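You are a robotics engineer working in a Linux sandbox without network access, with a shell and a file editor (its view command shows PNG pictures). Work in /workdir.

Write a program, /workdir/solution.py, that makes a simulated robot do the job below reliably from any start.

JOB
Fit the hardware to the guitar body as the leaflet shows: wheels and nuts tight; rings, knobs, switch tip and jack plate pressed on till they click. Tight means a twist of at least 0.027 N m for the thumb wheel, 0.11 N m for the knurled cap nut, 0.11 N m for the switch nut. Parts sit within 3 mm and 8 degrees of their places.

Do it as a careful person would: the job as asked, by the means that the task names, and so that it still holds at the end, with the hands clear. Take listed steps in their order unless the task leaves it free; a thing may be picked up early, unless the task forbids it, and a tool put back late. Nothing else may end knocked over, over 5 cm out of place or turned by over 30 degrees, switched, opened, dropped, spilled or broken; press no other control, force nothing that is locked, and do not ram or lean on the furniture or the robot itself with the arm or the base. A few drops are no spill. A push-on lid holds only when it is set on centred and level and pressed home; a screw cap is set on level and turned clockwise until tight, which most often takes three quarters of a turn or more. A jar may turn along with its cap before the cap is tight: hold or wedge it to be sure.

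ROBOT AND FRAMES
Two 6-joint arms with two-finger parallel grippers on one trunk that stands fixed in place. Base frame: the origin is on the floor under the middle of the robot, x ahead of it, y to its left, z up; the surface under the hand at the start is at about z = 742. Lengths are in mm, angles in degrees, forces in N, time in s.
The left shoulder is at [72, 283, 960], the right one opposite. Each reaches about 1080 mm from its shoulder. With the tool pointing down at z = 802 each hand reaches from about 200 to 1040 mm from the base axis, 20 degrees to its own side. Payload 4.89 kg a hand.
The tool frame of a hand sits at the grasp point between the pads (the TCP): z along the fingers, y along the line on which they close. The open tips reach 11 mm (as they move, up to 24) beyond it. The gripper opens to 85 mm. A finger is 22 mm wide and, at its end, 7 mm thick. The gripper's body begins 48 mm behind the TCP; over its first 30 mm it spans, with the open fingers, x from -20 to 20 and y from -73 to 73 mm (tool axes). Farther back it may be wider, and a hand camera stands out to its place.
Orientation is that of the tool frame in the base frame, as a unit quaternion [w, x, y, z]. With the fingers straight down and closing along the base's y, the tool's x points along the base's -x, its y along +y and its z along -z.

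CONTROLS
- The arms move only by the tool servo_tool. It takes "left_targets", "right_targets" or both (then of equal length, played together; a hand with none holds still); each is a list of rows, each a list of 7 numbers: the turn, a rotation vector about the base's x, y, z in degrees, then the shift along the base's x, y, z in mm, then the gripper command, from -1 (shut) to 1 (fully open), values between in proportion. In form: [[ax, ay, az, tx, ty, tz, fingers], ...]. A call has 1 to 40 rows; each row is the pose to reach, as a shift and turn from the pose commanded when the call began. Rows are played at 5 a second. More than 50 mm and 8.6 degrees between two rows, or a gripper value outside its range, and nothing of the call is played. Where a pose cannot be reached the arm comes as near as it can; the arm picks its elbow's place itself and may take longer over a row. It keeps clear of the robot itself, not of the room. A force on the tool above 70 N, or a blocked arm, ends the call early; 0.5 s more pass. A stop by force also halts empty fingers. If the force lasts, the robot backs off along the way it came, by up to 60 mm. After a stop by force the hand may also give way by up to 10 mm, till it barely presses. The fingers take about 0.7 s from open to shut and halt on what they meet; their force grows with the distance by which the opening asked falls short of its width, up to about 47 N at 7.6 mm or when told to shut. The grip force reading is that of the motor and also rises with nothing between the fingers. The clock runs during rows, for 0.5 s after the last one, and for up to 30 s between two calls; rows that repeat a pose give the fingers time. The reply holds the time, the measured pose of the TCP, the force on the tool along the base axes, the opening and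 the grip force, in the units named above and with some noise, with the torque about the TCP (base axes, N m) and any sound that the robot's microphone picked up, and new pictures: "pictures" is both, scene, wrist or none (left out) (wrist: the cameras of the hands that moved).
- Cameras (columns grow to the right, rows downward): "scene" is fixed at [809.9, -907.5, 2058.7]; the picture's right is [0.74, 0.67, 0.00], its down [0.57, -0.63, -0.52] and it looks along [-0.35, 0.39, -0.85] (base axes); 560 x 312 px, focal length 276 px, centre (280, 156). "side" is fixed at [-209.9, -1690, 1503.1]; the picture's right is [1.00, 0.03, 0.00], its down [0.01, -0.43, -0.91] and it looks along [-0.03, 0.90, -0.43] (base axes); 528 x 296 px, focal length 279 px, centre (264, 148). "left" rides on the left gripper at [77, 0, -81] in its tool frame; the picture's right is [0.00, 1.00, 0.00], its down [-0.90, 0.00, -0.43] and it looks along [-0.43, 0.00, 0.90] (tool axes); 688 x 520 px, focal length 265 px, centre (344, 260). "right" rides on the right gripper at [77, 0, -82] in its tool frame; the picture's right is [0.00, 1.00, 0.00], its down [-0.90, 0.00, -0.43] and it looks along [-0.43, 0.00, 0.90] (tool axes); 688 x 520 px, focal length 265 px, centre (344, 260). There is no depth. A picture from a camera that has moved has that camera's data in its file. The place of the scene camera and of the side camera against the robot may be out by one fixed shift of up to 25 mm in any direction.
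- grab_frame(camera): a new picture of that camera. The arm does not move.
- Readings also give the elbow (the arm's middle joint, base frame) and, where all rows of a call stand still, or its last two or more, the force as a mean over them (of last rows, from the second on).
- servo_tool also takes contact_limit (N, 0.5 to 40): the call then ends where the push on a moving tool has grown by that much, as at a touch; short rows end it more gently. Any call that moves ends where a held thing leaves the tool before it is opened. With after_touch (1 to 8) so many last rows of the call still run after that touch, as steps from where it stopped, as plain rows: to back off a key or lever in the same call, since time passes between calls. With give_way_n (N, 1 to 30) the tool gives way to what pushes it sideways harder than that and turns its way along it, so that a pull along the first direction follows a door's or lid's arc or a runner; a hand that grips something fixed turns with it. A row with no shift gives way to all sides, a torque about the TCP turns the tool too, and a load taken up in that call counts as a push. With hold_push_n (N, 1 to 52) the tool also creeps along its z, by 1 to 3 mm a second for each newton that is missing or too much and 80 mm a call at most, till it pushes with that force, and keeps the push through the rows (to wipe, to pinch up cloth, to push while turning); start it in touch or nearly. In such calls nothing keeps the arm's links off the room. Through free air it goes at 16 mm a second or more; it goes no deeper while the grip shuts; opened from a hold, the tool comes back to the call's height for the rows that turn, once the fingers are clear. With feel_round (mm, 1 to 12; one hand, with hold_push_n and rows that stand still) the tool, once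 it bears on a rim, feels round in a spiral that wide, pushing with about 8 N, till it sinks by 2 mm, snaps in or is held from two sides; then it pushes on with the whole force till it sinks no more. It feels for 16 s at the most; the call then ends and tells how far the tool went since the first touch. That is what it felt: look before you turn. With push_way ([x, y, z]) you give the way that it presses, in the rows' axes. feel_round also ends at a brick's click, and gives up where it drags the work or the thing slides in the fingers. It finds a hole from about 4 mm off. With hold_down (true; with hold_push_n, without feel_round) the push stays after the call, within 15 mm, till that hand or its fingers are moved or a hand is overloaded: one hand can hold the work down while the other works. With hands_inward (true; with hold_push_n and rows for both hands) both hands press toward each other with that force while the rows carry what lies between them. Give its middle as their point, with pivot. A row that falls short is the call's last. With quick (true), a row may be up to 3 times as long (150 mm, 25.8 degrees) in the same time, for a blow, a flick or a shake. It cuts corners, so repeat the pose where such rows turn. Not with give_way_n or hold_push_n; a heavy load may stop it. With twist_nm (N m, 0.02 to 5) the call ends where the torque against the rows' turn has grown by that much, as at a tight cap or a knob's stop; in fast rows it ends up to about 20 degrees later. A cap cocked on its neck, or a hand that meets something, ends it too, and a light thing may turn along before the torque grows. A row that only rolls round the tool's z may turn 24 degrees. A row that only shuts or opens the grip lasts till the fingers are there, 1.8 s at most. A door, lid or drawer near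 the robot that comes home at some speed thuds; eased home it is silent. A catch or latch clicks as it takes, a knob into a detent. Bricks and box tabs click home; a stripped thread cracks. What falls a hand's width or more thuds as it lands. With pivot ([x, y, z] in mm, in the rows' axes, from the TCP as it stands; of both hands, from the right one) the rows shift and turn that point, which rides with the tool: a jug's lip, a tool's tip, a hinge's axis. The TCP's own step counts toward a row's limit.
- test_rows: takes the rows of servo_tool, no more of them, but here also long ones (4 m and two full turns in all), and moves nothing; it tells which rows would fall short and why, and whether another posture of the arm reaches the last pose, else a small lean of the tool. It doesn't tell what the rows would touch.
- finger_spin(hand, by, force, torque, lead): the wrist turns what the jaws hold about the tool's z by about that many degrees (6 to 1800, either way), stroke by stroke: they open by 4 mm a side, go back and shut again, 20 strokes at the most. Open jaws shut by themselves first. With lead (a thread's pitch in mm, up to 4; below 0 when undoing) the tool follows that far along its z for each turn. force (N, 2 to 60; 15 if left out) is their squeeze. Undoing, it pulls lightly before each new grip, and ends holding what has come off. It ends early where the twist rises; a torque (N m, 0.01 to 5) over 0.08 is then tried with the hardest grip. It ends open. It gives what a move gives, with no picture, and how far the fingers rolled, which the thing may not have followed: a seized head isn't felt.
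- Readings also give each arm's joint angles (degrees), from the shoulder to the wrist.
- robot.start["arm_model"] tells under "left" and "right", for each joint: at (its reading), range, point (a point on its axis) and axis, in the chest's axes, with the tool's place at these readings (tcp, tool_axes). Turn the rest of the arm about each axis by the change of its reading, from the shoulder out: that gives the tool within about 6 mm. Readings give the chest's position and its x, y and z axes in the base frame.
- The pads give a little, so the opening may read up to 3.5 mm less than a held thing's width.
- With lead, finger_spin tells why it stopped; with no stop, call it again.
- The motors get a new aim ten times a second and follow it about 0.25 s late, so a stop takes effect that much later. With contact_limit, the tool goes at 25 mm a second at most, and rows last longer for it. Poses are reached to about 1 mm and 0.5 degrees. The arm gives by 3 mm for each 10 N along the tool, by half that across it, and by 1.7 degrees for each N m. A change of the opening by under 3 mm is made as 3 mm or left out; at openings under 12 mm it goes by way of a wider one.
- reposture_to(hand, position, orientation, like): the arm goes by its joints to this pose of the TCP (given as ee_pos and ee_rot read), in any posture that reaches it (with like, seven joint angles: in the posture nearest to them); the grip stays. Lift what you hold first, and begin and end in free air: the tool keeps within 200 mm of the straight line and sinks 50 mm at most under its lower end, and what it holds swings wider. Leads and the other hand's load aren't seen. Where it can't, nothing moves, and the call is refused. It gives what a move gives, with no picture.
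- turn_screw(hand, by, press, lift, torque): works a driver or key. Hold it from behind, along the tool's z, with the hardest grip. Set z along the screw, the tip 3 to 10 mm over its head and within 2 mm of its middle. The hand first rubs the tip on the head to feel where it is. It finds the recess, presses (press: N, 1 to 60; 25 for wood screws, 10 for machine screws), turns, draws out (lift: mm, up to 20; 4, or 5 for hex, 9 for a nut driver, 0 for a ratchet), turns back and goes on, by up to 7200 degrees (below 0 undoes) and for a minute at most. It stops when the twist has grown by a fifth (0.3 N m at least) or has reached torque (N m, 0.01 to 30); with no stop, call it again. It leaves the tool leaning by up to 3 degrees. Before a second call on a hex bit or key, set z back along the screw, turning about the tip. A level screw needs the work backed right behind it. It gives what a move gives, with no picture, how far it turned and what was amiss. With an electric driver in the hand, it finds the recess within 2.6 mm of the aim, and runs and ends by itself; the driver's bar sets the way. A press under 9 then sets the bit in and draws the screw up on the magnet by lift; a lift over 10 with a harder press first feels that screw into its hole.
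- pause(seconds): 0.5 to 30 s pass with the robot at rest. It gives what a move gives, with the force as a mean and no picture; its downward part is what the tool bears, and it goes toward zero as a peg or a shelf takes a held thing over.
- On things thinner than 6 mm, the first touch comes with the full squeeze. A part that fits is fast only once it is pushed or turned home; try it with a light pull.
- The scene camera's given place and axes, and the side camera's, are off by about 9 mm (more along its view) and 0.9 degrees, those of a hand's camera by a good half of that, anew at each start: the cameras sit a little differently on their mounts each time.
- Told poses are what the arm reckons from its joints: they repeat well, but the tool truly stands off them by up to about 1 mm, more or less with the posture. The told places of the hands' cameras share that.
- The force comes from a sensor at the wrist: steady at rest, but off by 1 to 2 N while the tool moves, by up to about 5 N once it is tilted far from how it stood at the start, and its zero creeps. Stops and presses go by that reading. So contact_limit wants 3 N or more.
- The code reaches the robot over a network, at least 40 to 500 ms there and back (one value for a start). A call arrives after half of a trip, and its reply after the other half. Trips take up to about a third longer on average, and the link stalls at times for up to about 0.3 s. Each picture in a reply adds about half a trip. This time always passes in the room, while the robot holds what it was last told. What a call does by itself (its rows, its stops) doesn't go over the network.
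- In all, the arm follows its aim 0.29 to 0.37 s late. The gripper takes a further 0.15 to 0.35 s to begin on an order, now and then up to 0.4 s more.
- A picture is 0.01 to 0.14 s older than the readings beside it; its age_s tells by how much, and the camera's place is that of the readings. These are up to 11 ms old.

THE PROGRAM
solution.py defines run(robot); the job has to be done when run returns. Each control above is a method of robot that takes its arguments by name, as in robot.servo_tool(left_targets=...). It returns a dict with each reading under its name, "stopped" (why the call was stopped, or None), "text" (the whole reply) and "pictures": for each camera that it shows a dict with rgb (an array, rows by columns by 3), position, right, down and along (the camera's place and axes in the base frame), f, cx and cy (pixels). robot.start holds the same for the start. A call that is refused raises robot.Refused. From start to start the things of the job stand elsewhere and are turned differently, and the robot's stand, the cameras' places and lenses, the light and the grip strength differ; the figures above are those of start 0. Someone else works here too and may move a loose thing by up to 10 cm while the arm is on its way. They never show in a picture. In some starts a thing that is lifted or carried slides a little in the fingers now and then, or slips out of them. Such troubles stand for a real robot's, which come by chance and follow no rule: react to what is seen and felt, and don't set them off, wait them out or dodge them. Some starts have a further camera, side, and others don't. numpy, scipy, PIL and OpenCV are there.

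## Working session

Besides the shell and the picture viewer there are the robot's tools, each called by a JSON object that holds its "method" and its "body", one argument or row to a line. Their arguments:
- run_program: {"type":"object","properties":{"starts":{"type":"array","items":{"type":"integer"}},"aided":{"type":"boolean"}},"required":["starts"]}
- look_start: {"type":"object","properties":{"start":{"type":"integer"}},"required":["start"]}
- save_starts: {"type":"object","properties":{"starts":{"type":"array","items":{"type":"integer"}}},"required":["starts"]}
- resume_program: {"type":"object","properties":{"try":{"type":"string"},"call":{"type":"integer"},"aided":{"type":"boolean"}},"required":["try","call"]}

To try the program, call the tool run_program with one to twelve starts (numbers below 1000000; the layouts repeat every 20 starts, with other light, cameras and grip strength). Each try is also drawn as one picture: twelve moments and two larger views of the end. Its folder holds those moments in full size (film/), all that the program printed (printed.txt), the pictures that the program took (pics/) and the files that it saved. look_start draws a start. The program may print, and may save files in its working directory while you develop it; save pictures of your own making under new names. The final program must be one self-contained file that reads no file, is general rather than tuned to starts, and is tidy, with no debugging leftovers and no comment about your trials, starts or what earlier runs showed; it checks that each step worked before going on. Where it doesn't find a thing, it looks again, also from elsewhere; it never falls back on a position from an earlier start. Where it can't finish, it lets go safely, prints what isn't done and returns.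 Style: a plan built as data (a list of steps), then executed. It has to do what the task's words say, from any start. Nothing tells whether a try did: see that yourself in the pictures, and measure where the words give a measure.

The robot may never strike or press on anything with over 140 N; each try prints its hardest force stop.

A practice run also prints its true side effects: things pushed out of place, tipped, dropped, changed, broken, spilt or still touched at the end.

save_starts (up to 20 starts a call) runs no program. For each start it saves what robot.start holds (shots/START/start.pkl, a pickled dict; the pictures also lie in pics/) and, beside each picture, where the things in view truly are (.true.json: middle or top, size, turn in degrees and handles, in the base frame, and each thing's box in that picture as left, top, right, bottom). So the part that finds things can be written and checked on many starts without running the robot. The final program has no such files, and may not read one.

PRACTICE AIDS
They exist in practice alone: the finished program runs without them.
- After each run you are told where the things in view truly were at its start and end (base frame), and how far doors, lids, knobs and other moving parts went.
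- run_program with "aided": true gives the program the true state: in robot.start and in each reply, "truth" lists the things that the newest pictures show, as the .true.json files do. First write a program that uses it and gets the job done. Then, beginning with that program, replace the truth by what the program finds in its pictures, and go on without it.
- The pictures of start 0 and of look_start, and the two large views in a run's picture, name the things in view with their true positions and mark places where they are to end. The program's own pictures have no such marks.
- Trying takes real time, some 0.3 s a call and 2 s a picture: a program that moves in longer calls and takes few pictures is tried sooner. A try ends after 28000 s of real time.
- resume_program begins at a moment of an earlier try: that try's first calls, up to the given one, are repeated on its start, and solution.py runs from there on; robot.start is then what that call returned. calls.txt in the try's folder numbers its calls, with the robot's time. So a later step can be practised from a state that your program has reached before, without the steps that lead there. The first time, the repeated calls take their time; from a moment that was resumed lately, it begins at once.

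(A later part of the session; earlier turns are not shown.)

{"method": "run_program", "body": {
  "starts": [300,301,303,304,307,309,310,311,313,314,315,317],
  "aided": true
}}

```text
start 300: the program ran to its end; ended at 2373 s after 874 calls; force stops 0; side effects: none; picture: runs/016_start300/film.png
truly, at the start (base frame, mm): white pickup middle [871.0, 343.0, 755.0], turned 14.0 degrees; black pickup middle [569.0, 362.0, 769.0], turned -46.0 degrees; wide silver pickup middle [482.0, 201.0, 762.0], turned -6.0 degrees; guitar bridge middle [602.0, 256.0, 768.0], turned 4.0 degrees; tailpiece middle [552.0, 253.0, 769.0], turned 4.0 degrees; switch washer middle [587.0, -412.0, 763.0], turned -86.0 degrees; narrow pickup ring middle [792.0, 328.0, 765.0], turned 4.0 degrees; narrow pickup ring middle [734.0, 325.0, 765.0], turned 4.0 degrees; wide pickup ring middle [668.0, 321.0, 765.0], turned 4.0 degrees; thumb wheel middle [579.0, -287.0, 765.0], turned -86.0 degrees; knurled cap nut middle [641.0, -283.0, 770.0], turned -86.0 degrees; thumb wheel middle [583.0, -350.0, 765.0], turned -86.0 degrees; knurled cap nut middle [645.0, -346.0, 770.0], turned -86.0 degrees; black knob middle [704.0, -279.0, 770.0], turned -86.0 degrees; black knob middle [708.0, -342.0, 770.0], turned -86.0 degrees; cream knob middle [767.0, -275.0, 770.0], turned -86.0 degrees
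truly, at the end (base frame, mm): white pickup middle [831.0, 116.0, 769.0], turned 14.0 degrees; black pickup middle [686.0, -56.0, 794.0], turned -86.0 degrees; wide silver pickup middle [682.0, 2.0, 794.0], turned 94.0 degrees; guitar bridge middle [679.0, 48.0, 811.0], turned 94.0 degrees; tailpiece middle [676.0, 88.0, 806.0], turned 94.0 degrees; switch washer middle [614.0, -125.0, 797.0], turned -57.0 degrees; narrow pickup ring middle [690.0, -108.0, 799.0], turned 94.0 degrees; narrow pickup ring middle [686.0, -56.0, 799.0], turned 94.0 degrees; wide pickup ring middle [748.0, 225.0, 758.0], turned 90.0 degrees; thumb wheel middle [643.0, 45.0, 803.0], turned 35.0 degrees; knurled cap nut middle [636.0, 85.0, 820.0], turned 35.0 degrees; black knob middle [593.0, 44.0, 808.0], turned -85.0 degrees; cream knob middle [559.0, 65.0, 808.0], turned -55.0 degrees; cream knob middle [560.0, 18.0, 808.0], turned -48.0 degrees; switch nut middle [614.0, -125.0, 807.0], turned 34.0 degrees; switch tip middle [614.0, -125.0, 819.0], turned -33.0 degrees
17 troubles; gave up white pickup gave up wide ring Not fitted: white pickup, wide ring

start 301: the program ran to its end; ended at 2383 s after 890 calls; force stops 0; side effects: none; picture: runs/016_start301/film.png
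truly, at the start (base frame, mm): white pickup middle [858.0, 256.0, 757.0], turned -94.0 degrees; black pickup middle [857.0, 175.0, 749.0], turned 7.0 degrees; wide silver pickup middle [547.0, 279.0, 763.0], turned 167.0 degrees; guitar bridge middle [593.0, 186.0, 762.0], turned -6.0 degrees; tailpiece middle [542.0, 191.0, 762.0], turned -6.0 degrees; switch washer middle [466.0, -486.0, 757.0], turned -96.0 degrees; narrow pickup ring middle [797.0, 228.0, 759.0], turned -6.0 degrees; narrow pickup ring middle [738.0, 234.0, 759.0], turned -6.0 degrees; wide pickup ring middle [671.0, 241.0, 759.0], turned -6.0 degrees; thumb wheel middle [479.0, -358.0, 759.0], turned -96.0 degrees; knurled cap nut middle [543.0, -365.0, 763.0], turned -96.0 degrees; thumb wheel middle [473.0, -422.0, 759.0], turned -96.0 degrees; knurled cap nut middle [537.0, -428.0, 763.0], turned -96.0 degrees; black knob middle [607.0, -371.0, 764.0], turned -96.0 degrees; black knob middle [601.0, -435.0, 764.0], turned -96.0 degrees; cream knob middle [671.0, -378.0, 764.0], turned -96.0 degrees
truly, at the end (base frame, mm): white pickup middle [860.0, 256.0, 757.0], turned -94.0 degrees; black pickup middle [857.0, 175.0, 749.0], turned 7.0 degrees; wide silver pickup middle [686.0, -93.0, 804.0], turned 173.0 degrees; guitar bridge middle [636.0, -37.0, 806.0], turned 84.0 degrees; tailpiece middle [695.0, 150.0, 756.0], turned 90.0 degrees; switch washer middle [540.0, -198.0, 791.0], turned -14.0 degrees; narrow pickup ring middle [738.0, 234.0, 759.0], turned -6.0 degrees; wide pickup ring middle [671.0, 241.0, 759.0], turned -6.0 degrees; thumb wheel middle [672.0, -40.0, 798.0], turned 61.0 degrees; black knob middle [545.0, -71.0, 803.0], turned -64.0 degrees; switch nut middle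 [540.0, -198.0, 802.0], turned 46.0 degrees; switch tip middle [540.0, -198.0, 814.0], turned -65.0 degrees; jack plate middle [664.0, -571.0, 745.0], turned 33.0 degrees; folded red t-shirt middle [461.0, 526.0, 765.0], turned -95.0 degrees; folded red t-shirt middle [479.0, 530.0, 744.0], turned -97.0 degrees
80 troubles; gave up tailpiece gave up silver pickup gave up black pickup gave up white pickup gave up wide ring gave up narrow ring gave up narrow ring gave up jack plate Not fitted: tailpiece, silver pickup, black pickup, white pickup, wide ring, narrow ring,

start 303: the program ran to its end; ended at 3878 s after 1662 calls; force stops 0; side effects: none; picture: runs/016_start303/film.png
truly, at the start (base frame, mm): white pickup middle [992.0, 244.0, 748.0], turned -90.0 degrees; black pickup middle [583.0, 227.0, 744.0], turned -134.0 degrees; wide silver pickup middle [824.0, 217.0, 761.0], turned -151.0 degrees; guitar bridge middle [712.0, 266.0, 760.0], turned 4.0 degrees; tailpiece middle [664.0, 263.0, 761.0], turned 4.0 degrees; switch washer middle [700.0, -375.0, 756.0], turned -86.0 degrees; narrow pickup ring middle [894.0, 337.0, 757.0], turned 4.0 degrees; narrow pickup ring middle [838.0, 333.0, 757.0], turned 4.0 degrees; wide pickup ring middle [775.0, 329.0, 757.0], turned 4.0 degrees; thumb wheel middle [692.0, -255.0, 757.0], turned -86.0 degrees; knurled cap nut middle [752.0, -251.0, 762.0], turned -86.0 degrees; thumb wheel middle [696.0, -315.0, 757.0], turned -86.0 degrees; knurled cap nut middle [756.0, -311.0, 762.0], turned -86.0 degrees; black knob middle [812.0, -247.0, 762.0], turned -86.0 degrees; black knob middle [816.0, -307.0, 762.0], turned -86.0 degrees; cream knob middle [872.0, -243.0, 762.0], turned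 -86.0 degrees
truly, at the end (base frame, mm): white pickup middle [796.0, -81.0, 785.0], turned -86.0 degrees; black pickup middle [792.0, -31.0, 785.0], turned 94.0 degrees; wide silver pickup middle [788.0, 23.0, 792.0], turned -86.0 degrees; guitar bridge middle [786.0, 68.0, 802.0], turned 94.0 degrees; tailpiece middle [783.0, 107.0, 797.0], turned 94.0 degrees; switch washer middle [704.0, -171.0, 749.0], turned -62.0 degrees; narrow pickup ring middle [796.0, -81.0, 790.0], turned 94.0 degrees; narrow pickup ring middle [792.0, -31.0, 790.0], turned 94.0 degrees; wide pickup ring middle [855.0, 229.0, 751.0], turned 89.0 degrees; thumb wheel middle [820.0, 70.0, 794.0], turned 61.0 degrees; knurled cap nut middle [821.0, 109.0, 811.0], turned -1.0 degrees; thumb wheel middle [751.0, 65.0, 794.0], turned 104.0 degrees; black knob middle [704.0, 64.0, 798.0], turned -86.0 degrees; black knob middle [709.0, 19.0, 809.0], turned 49.0 degrees; cream knob middle [671.0, 84.0, 798.0], turned -55.0 degrees; cream knob middle [672.0, 40.0, 798.0], turned -119.0 degrees
38 troubles; gave up silver pickup gave up wide ring gave up switch washer gave up black knob Not fitted: silver pickup, wide ring, switch washer, black knob

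start 304: the program ran to its end; ended at 3603 s after 1360 calls; force stops 1, the hardest at 70 N; side effects: none; picture: runs/016_start304/film.png
truly, at the start (base frame, mm): white pickup middle [850.0, 256.0, 747.0], turned 179.0 degrees; black pickup middle [714.0, 339.0, 742.0], turned 65.0 degrees; wide silver pickup middle [549.0, 288.0, 761.0], turned -41.0 degrees; guitar bridge middle [587.0, 198.0, 760.0], turned -3.0 degrees; tailpiece middle [536.0, 201.0, 761.0], turned -3.0 degrees; switch washer middle [491.0, -473.0, 755.0], turned -93.0 degrees; narrow pickup ring middle [787.0, 248.0, 757.0], turned -3.0 degrees; narrow pickup ring middle [728.0, 251.0, 757.0], turned -3.0 degrees; wide pickup ring middle [661.0, 255.0, 757.0], turned -3.0 degrees; thumb wheel middle [498.0, -346.0, 757.0], turned -93.0 degrees; knurled cap nut middle [561.0, -350.0, 761.0], turned -93.0 degrees; thumb wheel middle [494.0, -410.0, 757.0], turned -93.0 degrees; knurled cap nut middle [558.0, -413.0, 761.0], turned -93.0 degrees; black knob middle [625.0, -354.0, 762.0], turned -93.0 degrees; black knob middle [621.0, -417.0, 762.0], turned -93.0 degrees; cream knob middle [688.0, -357.0, 762.0], turned -93.0 degrees
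truly, at the end (base frame, mm): white pickup middle [630.0, -177.0, 786.0], turned -93.0 degrees; black pickup middle [633.0, -125.0, 786.0], turned -93.0 degrees; wide silver pickup middle [636.0, -66.0, 786.0], turned -93.0 degrees; guitar bridge middle [587.0, 198.0, 760.0], turned -3.0 degrees; tailpiece middle [563.0, 189.0, 754.0], turned 2.0 degrees; switch washer middle [539.0, -258.0, 748.0], turned 26.0 degrees; narrow pickup ring middle [630.0, -178.0, 791.0], turned -93.0 degrees; narrow pickup ring middle [633.0, -125.0, 791.0], turned -94.0 degrees; wide pickup ring middle [728.0, 146.0, 750.0], turned -90.0 degrees; thumb wheel middle [675.0, -22.0, 796.0], turned 51.0 degrees; knurled cap nut middle [681.0, 19.0, 813.0], turned 57.0 degrees; thumb wheel middle [603.0, -18.0, 796.0], turned -176.0 degrees; black knob middle [553.0, -13.0, 800.0], turned -63.0 degrees; black knob middle [550.0, -59.0, 800.0], turned -60.0 degrees; cream knob middle [521.0, 13.0, 800.0], turned 19.0 degrees; cream knob middle [517.0, -34.0, 800.0], turned -10.0 degrees
45 troubles; gave up tailpiece gave up bridge gave up wide ring gave up switch washer Not fitted: tailpiece, bridge, wide ring, switch washer

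start 307: the program ran to its end; ended at 1442 s after 642 calls; force stops 0; side effects: none; picture: runs/016_start307/film.png
truly, at the start (base frame, mm): white pickup middle [856.0, -361.0, 766.0], turned -158.0 degrees; black pickup middle [674.0, -55.0, 771.0], turned 39.0 degrees; wide silver pickup middle [773.0, -300.0, 771.0], turned -46.0 degrees; guitar bridge middle [691.0, -166.0, 770.0], turned -39.0 degrees; tailpiece middle [650.0, -134.0, 771.0], turned -39.0 degrees; switch washer middle [218.0, -665.0, 765.0], turned -129.0 degrees; narrow pickup ring middle [886.0, -241.0, 767.0], turned -39.0 degrees; narrow pickup ring middle [839.0, -204.0, 767.0], turned -39.0 degrees; wide pickup ring middle [785.0, -161.0, 767.0], turned -39.0 degrees; thumb wheel middle [299.0, -564.0, 767.0], turned -129.0 degrees; knurled cap nut middle [349.0, -605.0, 772.0], turned -129.0 degrees; thumb wheel middle [258.0, -615.0, 767.0], turned -129.0 degrees; knurled cap nut middle [309.0, -655.0, 772.0], turned -129.0 degrees; black knob middle [400.0, -645.0, 772.0], turned -129.0 degrees; black knob middle [359.0, -695.0, 772.0], turned -129.0 degrees; cream knob middle [450.0, -685.0, 772.0], turned -129.0 degrees
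truly, at the end (base frame, mm): white pickup middle [857.0, -362.0, 766.0], turned -159.0 degrees; black pickup middle [668.0, -97.0, 770.0], turned -114.0 degrees; wide silver pickup middle [577.0, -413.0, 797.0], turned -128.0 degrees; guitar bridge middle [606.0, -376.0, 815.0], turned -128.0 degrees; tailpiece middle [631.0, -344.0, 809.0], turned -128.0 degrees; narrow pickup ring middle [886.0, -241.0, 767.0], turned -39.0 degrees; narrow pickup ring middle [839.0, -204.0, 767.0], turned -39.0 degrees; wide pickup ring middle [786.0, -161.0, 767.0], turned -39.0 degrees; knurled cap nut middle [663.0, -369.0, 826.0], turned 30.0 degrees; folded red t-shirt middle [762.0, 190.0, 773.0], turned -127.0 degrees; folded red t-shirt middle [779.0, 184.0, 752.0], turned -130.0 degrees
64 troubles; gave up black pickup gave up white pickup gave up wide ring gave up narrow ring gave up narrow ring Not fitted: black pickup, white pickup, wide ring, narrow ring, narrow ring

start 309: the program ran to its end; ended at 3635 s after 1355 calls; force stops 1, the hardest at 70 N; side effects: none; picture: runs/016_start309/film.png
truly, at the start (base frame, mm): white pickup middle [815.0, 259.0, 765.0], turned 5.0 degrees; black pickup middle [888.0, 337.0, 752.0], turned -55.0 degrees; wide silver pickup middle [717.0, 233.0, 765.0], turned -51.0 degrees; guitar bridge middle [622.0, 288.0, 764.0], turned 5.0 degrees; tailpiece middle [573.0, 284.0, 765.0], turned 5.0 degrees; switch washer middle [623.0, -367.0, 759.0], turned -85.0 degrees; narrow pickup ring middle [806.0, 364.0, 761.0], turned 5.0 degrees; narrow pickup ring middle [750.0, 359.0, 761.0], turned 5.0 degrees; wide pickup ring middle [685.0, 353.0, 761.0], turned 5.0 degrees; thumb wheel middle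 [612.0, -244.0, 761.0], turned -85.0 degrees; knurled cap nut middle [674.0, -239.0, 766.0], turned -85.0 degrees; thumb wheel middle [618.0, -305.0, 761.0], turned -85.0 degrees; knurled cap nut middle [679.0, -300.0, 766.0], turned -85.0 degrees; black knob middle [735.0, -234.0, 766.0], turned -85.0 degrees; black knob middle [740.0, -295.0, 766.0], turned -85.0 degrees; cream knob middle [796.0, -228.0, 766.0], turned -85.0 degrees
truly, at the end (base frame, mm): white pickup middle [717.0, -63.0, 790.0], turned 95.0 degrees; black pickup middle [712.0, -12.0, 790.0], turned -85.0 degrees; wide silver pickup middle [707.0, 45.0, 790.0], turned -85.0 degrees; guitar bridge middle [704.0, 89.0, 806.0], turned 95.0 degrees; tailpiece middle [701.0, 129.0, 802.0], turned 95.0 degrees; switch washer middle [635.0, -180.0, 753.0], turned -55.0 degrees; narrow pickup ring middle [716.0, -63.0, 794.0], turned -85.0 degrees; narrow pickup ring middle [712.0, -12.0, 794.0], turned -86.0 degrees; wide pickup ring middle [707.0, 244.0, 754.0], turned -90.0 degrees; thumb wheel middle [739.0, 92.0, 799.0], turned 5.0 degrees; knurled cap nut middle [739.0, 132.0, 816.0], turned 53.0 degrees; thumb wheel middle [669.0, 86.0, 799.0], turned 38.0 degrees; black knob middle [621.0, 85.0, 803.0], turned -85.0 degrees; black knob middle [625.0, 40.0, 803.0], turned -58.0 degrees; cream knob middle [587.0, 105.0, 803.0], turned -55.0 degrees; cream knob middle [589.0, 60.0, 803.0], turned -55.0 degrees
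23 troubles; gave up cap nut gave up wide ring gave up switch washer Not fitted: cap nut, wide ring, switch washer

start 310: the program ran to its end; ended at 3585 s after 1505 calls; force stops 0; side effects: gt pickup neck on the floor; picture: runs/016_start310/film.png
truly, at the start (base frame, mm): white pickup middle [858.0, 247.0, 750.0], turned -3.0 degrees; black pickup middle [881.0, 301.0, 754.0], turned -65.0 degrees; wide silver pickup middle [544.0, 371.0, 768.0], turned -16.0 degrees; guitar bridge middle [602.0, 269.0, 767.0], turned 0.0 degrees; tailpiece middle [553.0, 269.0, 767.0], turned 0.0 degrees; switch washer middle [550.0, -383.0, 762.0], turned -90.0 degrees; narrow pickup ring middle [792.0, 330.0, 764.0], turned 0.0 degrees; narrow pickup ring middle [735.0, 330.0, 764.0], turned 0.0 degrees; wide pickup ring middle [670.0, 329.0, 764.0], turned 0.0 degrees; thumb wheel middle [550.0, -260.0, 764.0], turned -90.0 degrees; knurled cap nut middle [611.0, -260.0, 768.0], turned -90.0 degrees; thumb wheel middle [550.0, -322.0, 764.0], turned -90.0 degrees; knurled cap nut middle [611.0, -321.0, 768.0], turned -90.0 degrees; black knob middle [672.0, -260.0, 769.0], turned -90.0 degrees; black knob middle [673.0, -321.0, 769.0], turned -90.0 degrees; cream knob middle [734.0, -259.0, 769.0], turned -90.0 degrees
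truly, at the end (base frame, mm): white pickup middle [147.0, 339.0, 14.0], turned -144.0 degrees; black pickup middle [667.0, -38.0, 792.0], turned -89.0 degrees; wide silver pickup middle [666.0, 19.0, 792.0], turned -90.0 degrees; tailpiece middle [666.0, 103.0, 804.0], turned 90.0 degrees; switch washer middle [592.0, -100.0, 795.0], turned -57.0 degrees; narrow pickup ring middle [667.0, -89.0, 797.0], turned -90.0 degrees; narrow pickup ring middle [667.0, -38.0, 797.0], turned -88.0 degrees; wide pickup ring middle [666.0, 18.0, 798.0], turned -90.0 degrees; thumb wheel middle [701.0, 63.0, 801.0], turned -3.0 degrees; knurled cap nut middle [705.0, 103.0, 820.0], turned 45.0 degrees; thumb wheel middle [632.0, 63.0, 801.0], turned 64.0 degrees; black knob middle [583.0, 66.0, 806.0], turned -108.0 degrees; black knob middle [583.0, 21.0, 806.0], turned -60.0 degrees; cream knob middle [551.0, 89.0, 806.0], turned -92.0 degrees; cream knob middle [549.0, 43.0, 806.0], turned -90.0 degrees; switch nut middle [592.0, -100.0, 804.0], turned 32.0 degrees
31 troubles; gave up bridge gave up white pickup gave up wide ring Not fitted: bridge, white pickup, wide ring

start 311: the program ran to its end; ended at 2270 s after 899 calls; force stops 1, the hardest at 70 N; side effects: none; picture: runs/016_start311/film.png
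truly, at the start (base frame, mm): white pickup middle [799.0, 316.0, 752.0], turned -51.0 degrees; black pickup middle [632.0, 113.0, 766.0], turned 73.0 degrees; wide silver pickup middle [840.0, 192.0, 752.0], turned -163.0 degrees; guitar bridge middle [579.0, 179.0, 765.0], turned -2.0 degrees; tailpiece middle [529.0, 181.0, 765.0], turned -2.0 degrees; switch washer middle [494.0, -475.0, 760.0], turned -92.0 degrees; narrow pickup ring middle [772.0, 230.0, 762.0], turned -2.0 degrees; narrow pickup ring middle [715.0, 233.0, 762.0], turned -2.0 degrees; wide pickup ring middle [650.0, 236.0, 762.0], turned -2.0 degrees; thumb wheel middle [499.0, -351.0, 762.0], turned -92.0 degrees; knurled cap nut middle [561.0, -354.0, 766.0], turned -92.0 degrees; thumb wheel middle [497.0, -413.0, 762.0], turned -92.0 degrees; knurled cap nut middle [558.0, -415.0, 766.0], turned -92.0 degrees; black knob middle [623.0, -356.0, 767.0], turned -92.0 degrees; black knob middle [620.0, -418.0, 767.0], turned -92.0 degrees; cream knob middle [685.0, -359.0, 767.0], turned -92.0 degrees
truly, at the end (base frame, mm): white pickup middle [626.0, -185.0, 790.0], turned -92.0 degrees; black pickup middle [627.0, -134.0, 790.0], turned 88.0 degrees; wide silver pickup middle [630.0, -77.0, 790.0], turned -92.0 degrees; guitar bridge middle [632.0, -33.0, 808.0], turned 88.0 degrees; tailpiece middle [633.0, 7.0, 803.0], turned 88.0 degrees; switch washer middle [542.0, -225.0, 793.0], turned -76.0 degrees; narrow pickup ring middle [626.0, -186.0, 795.0], turned 88.0 degrees; narrow pickup ring middle [628.0, -134.0, 795.0], turned 88.0 degrees; wide pickup ring middle [659.0, 121.0, 755.0], turned 90.0 degrees; switch nut middle [550.0, -194.0, 803.0], turned 72.0 degrees;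 switch tip middle [550.0, -194.0, 814.0], turned -61.0 degrees; jack plate middle [552.0, 30.0, 788.0], turned 88.0 degrees; folded red t-shirt middle [425.0, 522.0, 769.0], turned -91.0 degrees; folded red t-shirt middle [442.0, 526.0, 748.0], turned -94.0 degrees
19 troubles; gave up wide ring gave up switch washer Not fitted: wide ring, switch washer

start 313: the program ran to its end; ended at 4205 s after 1683 calls; force stops 0; side effects: none; picture: runs/016_start313/film.png
truly, at the start (base frame, mm): white pickup middle [878.0, 385.0, 752.0], turned -97.0 degrees; black pickup middle [909.0, 380.0, 756.0], turned -5.0 degrees; wide silver pickup middle [690.0, 362.0, 770.0], turned 2.0 degrees; guitar bridge middle [616.0, 408.0, 769.0], turned 2.0 degrees; tailpiece middle [565.0, 406.0, 770.0], turned 2.0 degrees; switch washer middle [582.0, -281.0, 765.0], turned -88.0 degrees; narrow pickup ring middle [814.0, 477.0, 766.0], turned 2.0 degrees; narrow pickup ring middle [754.0, 475.0, 766.0], turned 2.0 degrees; wide pickup ring middle [686.0, 473.0, 766.0], turned 2.0 degrees; thumb wheel middle [577.0, -152.0, 766.0], turned -88.0 degrees; knurled cap nut middle [642.0, -149.0, 771.0], turned -88.0 degrees; thumb wheel middle [579.0, -216.0, 766.0], turned -88.0 degrees; knurled cap nut middle [644.0, -214.0, 771.0], turned -88.0 degrees; black knob middle [706.0, -147.0, 772.0], turned -88.0 degrees; black knob middle [709.0, -212.0, 772.0], turned -88.0 degrees; cream knob middle [771.0, -145.0, 772.0], turned -88.0 degrees
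truly, at the end (base frame, mm): white pickup middle [695.0, 32.0, 796.0], turned 92.0 degrees; black pickup middle [693.0, 86.0, 796.0], turned 92.0 degrees; wide silver pickup middle [691.0, 146.0, 796.0], turned -88.0 degrees; guitar bridge middle [689.0, 192.0, 814.0], turned -88.0 degrees; tailpiece middle [688.0, 234.0, 809.0], turned -88.0 degrees; switch washer middle [617.0, 18.0, 799.0], turned -47.0 degrees; narrow pickup ring middle [784.0, 185.0, 801.0], turned -54.0 degrees; narrow pickup ring middle [695.0, 32.0, 801.0], turned -88.0 degrees; wide pickup ring middle [702.0, 381.0, 759.0], turned -90.0 degrees; thumb wheel middle [726.0, 194.0, 806.0], turned 32.0 degrees; knurled cap nut middle [729.0, 235.0, 824.0], turned 2.0 degrees; thumb wheel middle [653.0, 191.0, 806.0], turned -4.0 degrees; black knob middle [707.0, -147.0, 772.0], turned -88.0 degrees; black knob middle [709.0, -212.0, 772.0], turned -88.0 degrees; cream knob middle [567.0, 215.0, 811.0], turned -59.0 degrees; cream knob middle [567.0, 167.0, 811.0], turned -77.0 degrees
28 troubles; gave up bridge gave up cap nut gave up wide ring gave up narrow ring gave up black knob gave up black knob Not fitted: bridge, cap nut, wide ring, narrow ring, black knob, black knob

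start 314: the program ran to its end; ended at 3713 s after 1518 calls; force stops 0; side effects: none; picture: runs/016_start314/film.png
truly, at the start (base frame, mm): white pickup middle [603.0, 268.0, 767.0], turned 23.0 degrees; black pickup middle [970.0, 213.0, 749.0], turned -55.0 degrees; wide silver pickup middle [757.0, 198.0, 767.0], turned -87.0 degrees; guitar bridge middle [699.0, 279.0, 766.0], turned -4.0 degrees; tailpiece middle [647.0, 282.0, 767.0], turned -4.0 degrees; switch washer middle [590.0, -399.0, 761.0], turned -94.0 degrees; narrow pickup ring middle [902.0, 326.0, 763.0], turned -4.0 degrees; narrow pickup ring middle [843.0, 331.0, 763.0], turned -4.0 degrees; wide pickup ring middle [775.0, 336.0, 763.0], turned -4.0 degrees; thumb wheel middle [600.0, -271.0, 763.0], turned -94.0 degrees; knurled cap nut middle [664.0, -275.0, 768.0], turned -94.0 degrees; thumb wheel middle [595.0, -335.0, 763.0], turned -94.0 degrees; knurled cap nut middle [659.0, -340.0, 768.0], turned -94.0 degrees; black knob middle [728.0, -280.0, 768.0], turned -94.0 degrees; black knob middle [723.0, -344.0, 768.0], turned -94.0 degrees; cream knob middle [792.0, -285.0, 768.0], turned -94.0 degrees
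truly, at the end (base frame, mm): white pickup middle [737.0, -102.0, 793.0], turned -94.0 degrees; black pickup middle [740.0, -49.0, 793.0], turned 86.0 degrees; wide silver pickup middle [745.0, 10.0, 793.0], turned -94.0 degrees; guitar bridge middle [744.0, 82.0, 801.0], turned 122.0 degrees; tailpiece middle [751.0, 98.0, 805.0], turned -94.0 degrees; switch washer middle [657.0, -108.0, 796.0], turned -62.0 degrees; narrow pickup ring middle [737.0, -102.0, 798.0], turned -94.0 degrees; narrow pickup ring middle [741.0, -49.0, 798.0], turned -94.0 degrees; wide pickup ring middle [839.0, 222.0, 756.0], turned -90.0 degrees; thumb wheel middle [785.0, 54.0, 803.0], turned 61.0 degrees; knurled cap nut middle [792.0, 96.0, 821.0], turned 90.0 degrees; thumb wheel middle [712.0, 60.0, 803.0], turned 26.0 degrees; knurled cap nut middle [711.0, 102.0, 821.0], turned 56.0 degrees; black knob middle [661.0, 66.0, 807.0], turned -99.0 degrees; cream knob middle [608.0, -224.0, 761.0], turned 108.0 degrees; cream knob middle [624.0, 45.0, 807.0], turned -63.0 degrees
32 troubles; gave up bridge gave up wide ring gave up switch washer gave up cream knob Not fitted: bridge, wide ring, switch washer, cream knob

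start 315: the program ran to its end; ended at 4217 s after 1661 calls; force stops 0; side effects: none; picture: runs/016_start315/film.png
truly, at the start (base frame, mm): white pickup middle [734.0, 328.0, 756.0], turned -107.0 degrees; black pickup middle [555.0, 196.0, 770.0], turned -163.0 degrees; wide silver pickup middle [892.0, 157.0, 765.0], turned -47.0 degrees; guitar bridge middle [640.0, 182.0, 769.0], turned 5.0 degrees; tailpiece middle [589.0, 177.0, 770.0], turned 5.0 degrees; switch washer middle [644.0, -493.0, 764.0], turned -85.0 degrees; narrow pickup ring middle [829.0, 261.0, 766.0], turned 5.0 degrees; narrow pickup ring middle [771.0, 256.0, 766.0], turned 5.0 degrees; wide pickup ring middle [704.0, 250.0, 766.0], turned 5.0 degrees; thumb wheel middle [632.0, -367.0, 766.0], turned -85.0 degrees; knurled cap nut middle [695.0, -361.0, 771.0], turned -85.0 degrees; thumb wheel middle [638.0, -430.0, 766.0], turned -85.0 degrees; knurled cap nut middle [701.0, -424.0, 771.0], turned -85.0 degrees; black knob middle [758.0, -355.0, 771.0], turned -85.0 degrees; black knob middle [764.0, -418.0, 771.0], turned -85.0 degrees; cream knob middle [821.0, -350.0, 771.0], turned -85.0 degrees
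truly, at the end (base frame, mm): white pickup middle [754.0, -199.0, 795.0], turned -75.0 degrees; black pickup middle [740.0, -148.0, 795.0], turned -75.0 degrees; wide silver pickup middle [725.0, -92.0, 795.0], turned 105.0 degrees; guitar bridge middle [787.0, 149.0, 762.0], turned -88.0 degrees; tailpiece middle [702.0, -8.0, 808.0], turned 105.0 degrees; switch washer middle [644.0, -493.0, 764.0], turned -85.0 degrees; narrow pickup ring middle [829.0, 261.0, 766.0], turned 5.0 degrees; narrow pickup ring middle [771.0, 268.0, 763.0], turned 6.0 degrees; wide pickup ring middle [709.0, 126.0, 765.0], turned 135.0 degrees; knurled cap nut middle [755.0, -309.0, 764.0], turned -37.0 degrees; black knob middle [758.0, -355.0, 771.0], turned -85.0 degrees; black knob middle [764.0, -418.0, 771.0], turned -85.0 degrees; cream knob middle [821.0, -350.0, 771.0], turned -85.0 degrees; cream knob middle [827.0, -413.0, 771.0], turned -85.0 degrees; switch nut middle [707.0, -487.0, 766.0], turned -85.0 degrees; jack plate middle [583.0, -452.0, 752.0], turned 41.0 degrees
23 troubles; gave up bridge gave up cap nut gave up cap nut gave up wide ring gave up narrow ring gave up narrow ring gave up jack plate gave up switch washer gave up switch nut gave up switch tip gave up cream knob gave up cream knob gave up black knob gave up black knob Not fitted: bridge, cap nut, cap nut, wide ring, narrow ring, narrow ring, jack plate, swi

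start 317: the program ran to its end; ended at 3753 s after 1522 calls; force stops 0; side effects: gt pickup neck on the floor; picture: runs/016_start317/film.png
truly, at the start (base frame, mm): white pickup middle [732.0, 234.0, 768.0], turned -116.0 degrees; black pickup middle [947.0, 266.0, 755.0], turned -116.0 degrees; wide silver pickup middle [808.0, 412.0, 755.0], turned 108.0 degrees; guitar bridge middle [675.0, 279.0, 767.0], turned -6.0 degrees; tailpiece middle [626.0, 284.0, 768.0], turned -6.0 degrees; switch washer middle [555.0, -372.0, 763.0], turned -96.0 degrees; narrow pickup ring middle [872.0, 320.0, 764.0], turned -6.0 degrees; narrow pickup ring middle [815.0, 325.0, 764.0], turned -6.0 degrees; wide pickup ring middle [750.0, 332.0, 764.0], turned -6.0 degrees; thumb wheel middle [567.0, -248.0, 764.0], turned -96.0 degrees; knurled cap nut middle [629.0, -254.0, 769.0], turned -96.0 degrees; thumb wheel middle [561.0, -310.0, 764.0], turned -96.0 degrees; knurled cap nut middle [622.0, -316.0, 769.0], turned -96.0 degrees; black knob middle [690.0, -260.0, 769.0], turned -96.0 degrees; black knob middle [684.0, -322.0, 769.0], turned -96.0 degrees; cream knob middle [752.0, -266.0, 769.0], turned -96.0 degrees
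truly, at the end (base frame, mm): white pickup middle [452.0, 98.0, 10.0], turned 43.0 degrees; black pickup middle [708.0, -39.0, 793.0], turned -95.0 degrees; wide silver pickup middle [713.0, 18.0, 793.0], turned 85.0 degrees; guitar bridge middle [717.0, 63.0, 810.0], turned -95.0 degrees; tailpiece middle [721.0, 104.0, 805.0], turned -95.0 degrees; switch washer middle [621.0, -160.0, 756.0], turned -76.0 degrees; narrow pickup ring middle [703.0, -90.0, 798.0], turned -95.0 degrees; narrow pickup ring middle [708.0, -39.0, 798.0], turned -95.0 degrees; wide pickup ring middle [752.0, 215.0, 757.0], turned 90.0 degrees; thumb wheel middle [752.0, 60.0, 802.0], turned 43.0 degrees; thumb wheel middle [682.0, 66.0, 802.0], turned 5.0 degrees; black knob middle [609.0, 274.0, 765.0], turned 6.0 degrees; switch nut middle [627.0, -95.0, 806.0], turned 67.0 degrees; switch tip middle [627.0, -95.0, 818.0], turned -65.0 degrees; jack plate middle [641.0, 129.0, 791.0], turned 85.0 degrees; folded red t-shirt middle [540.0, 628.0, 771.0], turned -94.0 degrees
32 troubles; gave up white pickup gave up wide ring gave up switch washer gave up black knob Not fitted: white pickup, wide ring, switch washer, black knob
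```

```bash
cd /workdir; wc -l src/*.py dev/*.py; ls runs | tail -30
```

```text
   207 src/10_geometry.py
   117 src/20_catalogue.py
   156 src/30_arm.py
   163 src/40_view.py
    35 src/45_calibrate.py
   143 src/50_search.py
    56 src/55_relief.py
   142 src/60_bench.py
   138 src/65_locate.py
   159 src/70_grasp.py
   271 src/80_fit.py
    59 src/90_plan.py
    34 dev/ba0.py
    32 dev/base0.py
    46 dev/base1.py
    38 dev/c1.py
    28 dev/drops.py
    10 dev/e1.py
    15 dev/e2.py
    17 dev/e3.py
    22 dev/e4.py
    40 dev/e5.py
    17 dev/e6.py
    51 dev/e7.py
    11 dev/e8.py
    16 dev/e9.py
     7 dev/ed.py
    30 dev/geo0.py
    20 dev/h1.py
    44 dev/hook.py
    32 dev/lib.py
    20 dev/me1.py
    32 dev/me2.py
    60 dev/meas.py
    19 dev/mont.py
    17 dev/o0.py
    18 dev/o1.py
     7 dev/t1.py
    33 dev/t10.py
    27 dev/t11.py
    11 dev/t12.py
    11 dev/t13.py
    13 dev/t2.py
    23 dev/t3.py
    14 dev/t4.py
    13 dev/t5.py
    31 dev/t6.py
     9 dev/t7.py
    11 dev/t8.py
    28 dev/t9.py
    25 dev/tab.py
    19 dev/tr.py
    16 dev/v.py
  2613 total
012_start110
012_start111
013_start5
014_start0
014_start2
014_start8
015_start200
015_start201
015_start203
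015_start204
015_start205
015_start206
015_start210
015_start212
015_start213
015_start214
015_start215
015_start219
016_start300
016_start301
016_start303
016_start304
016_start307
016_start309
016_start310
016_start311
016_start313
016_start314
016_start315
016_start317
```

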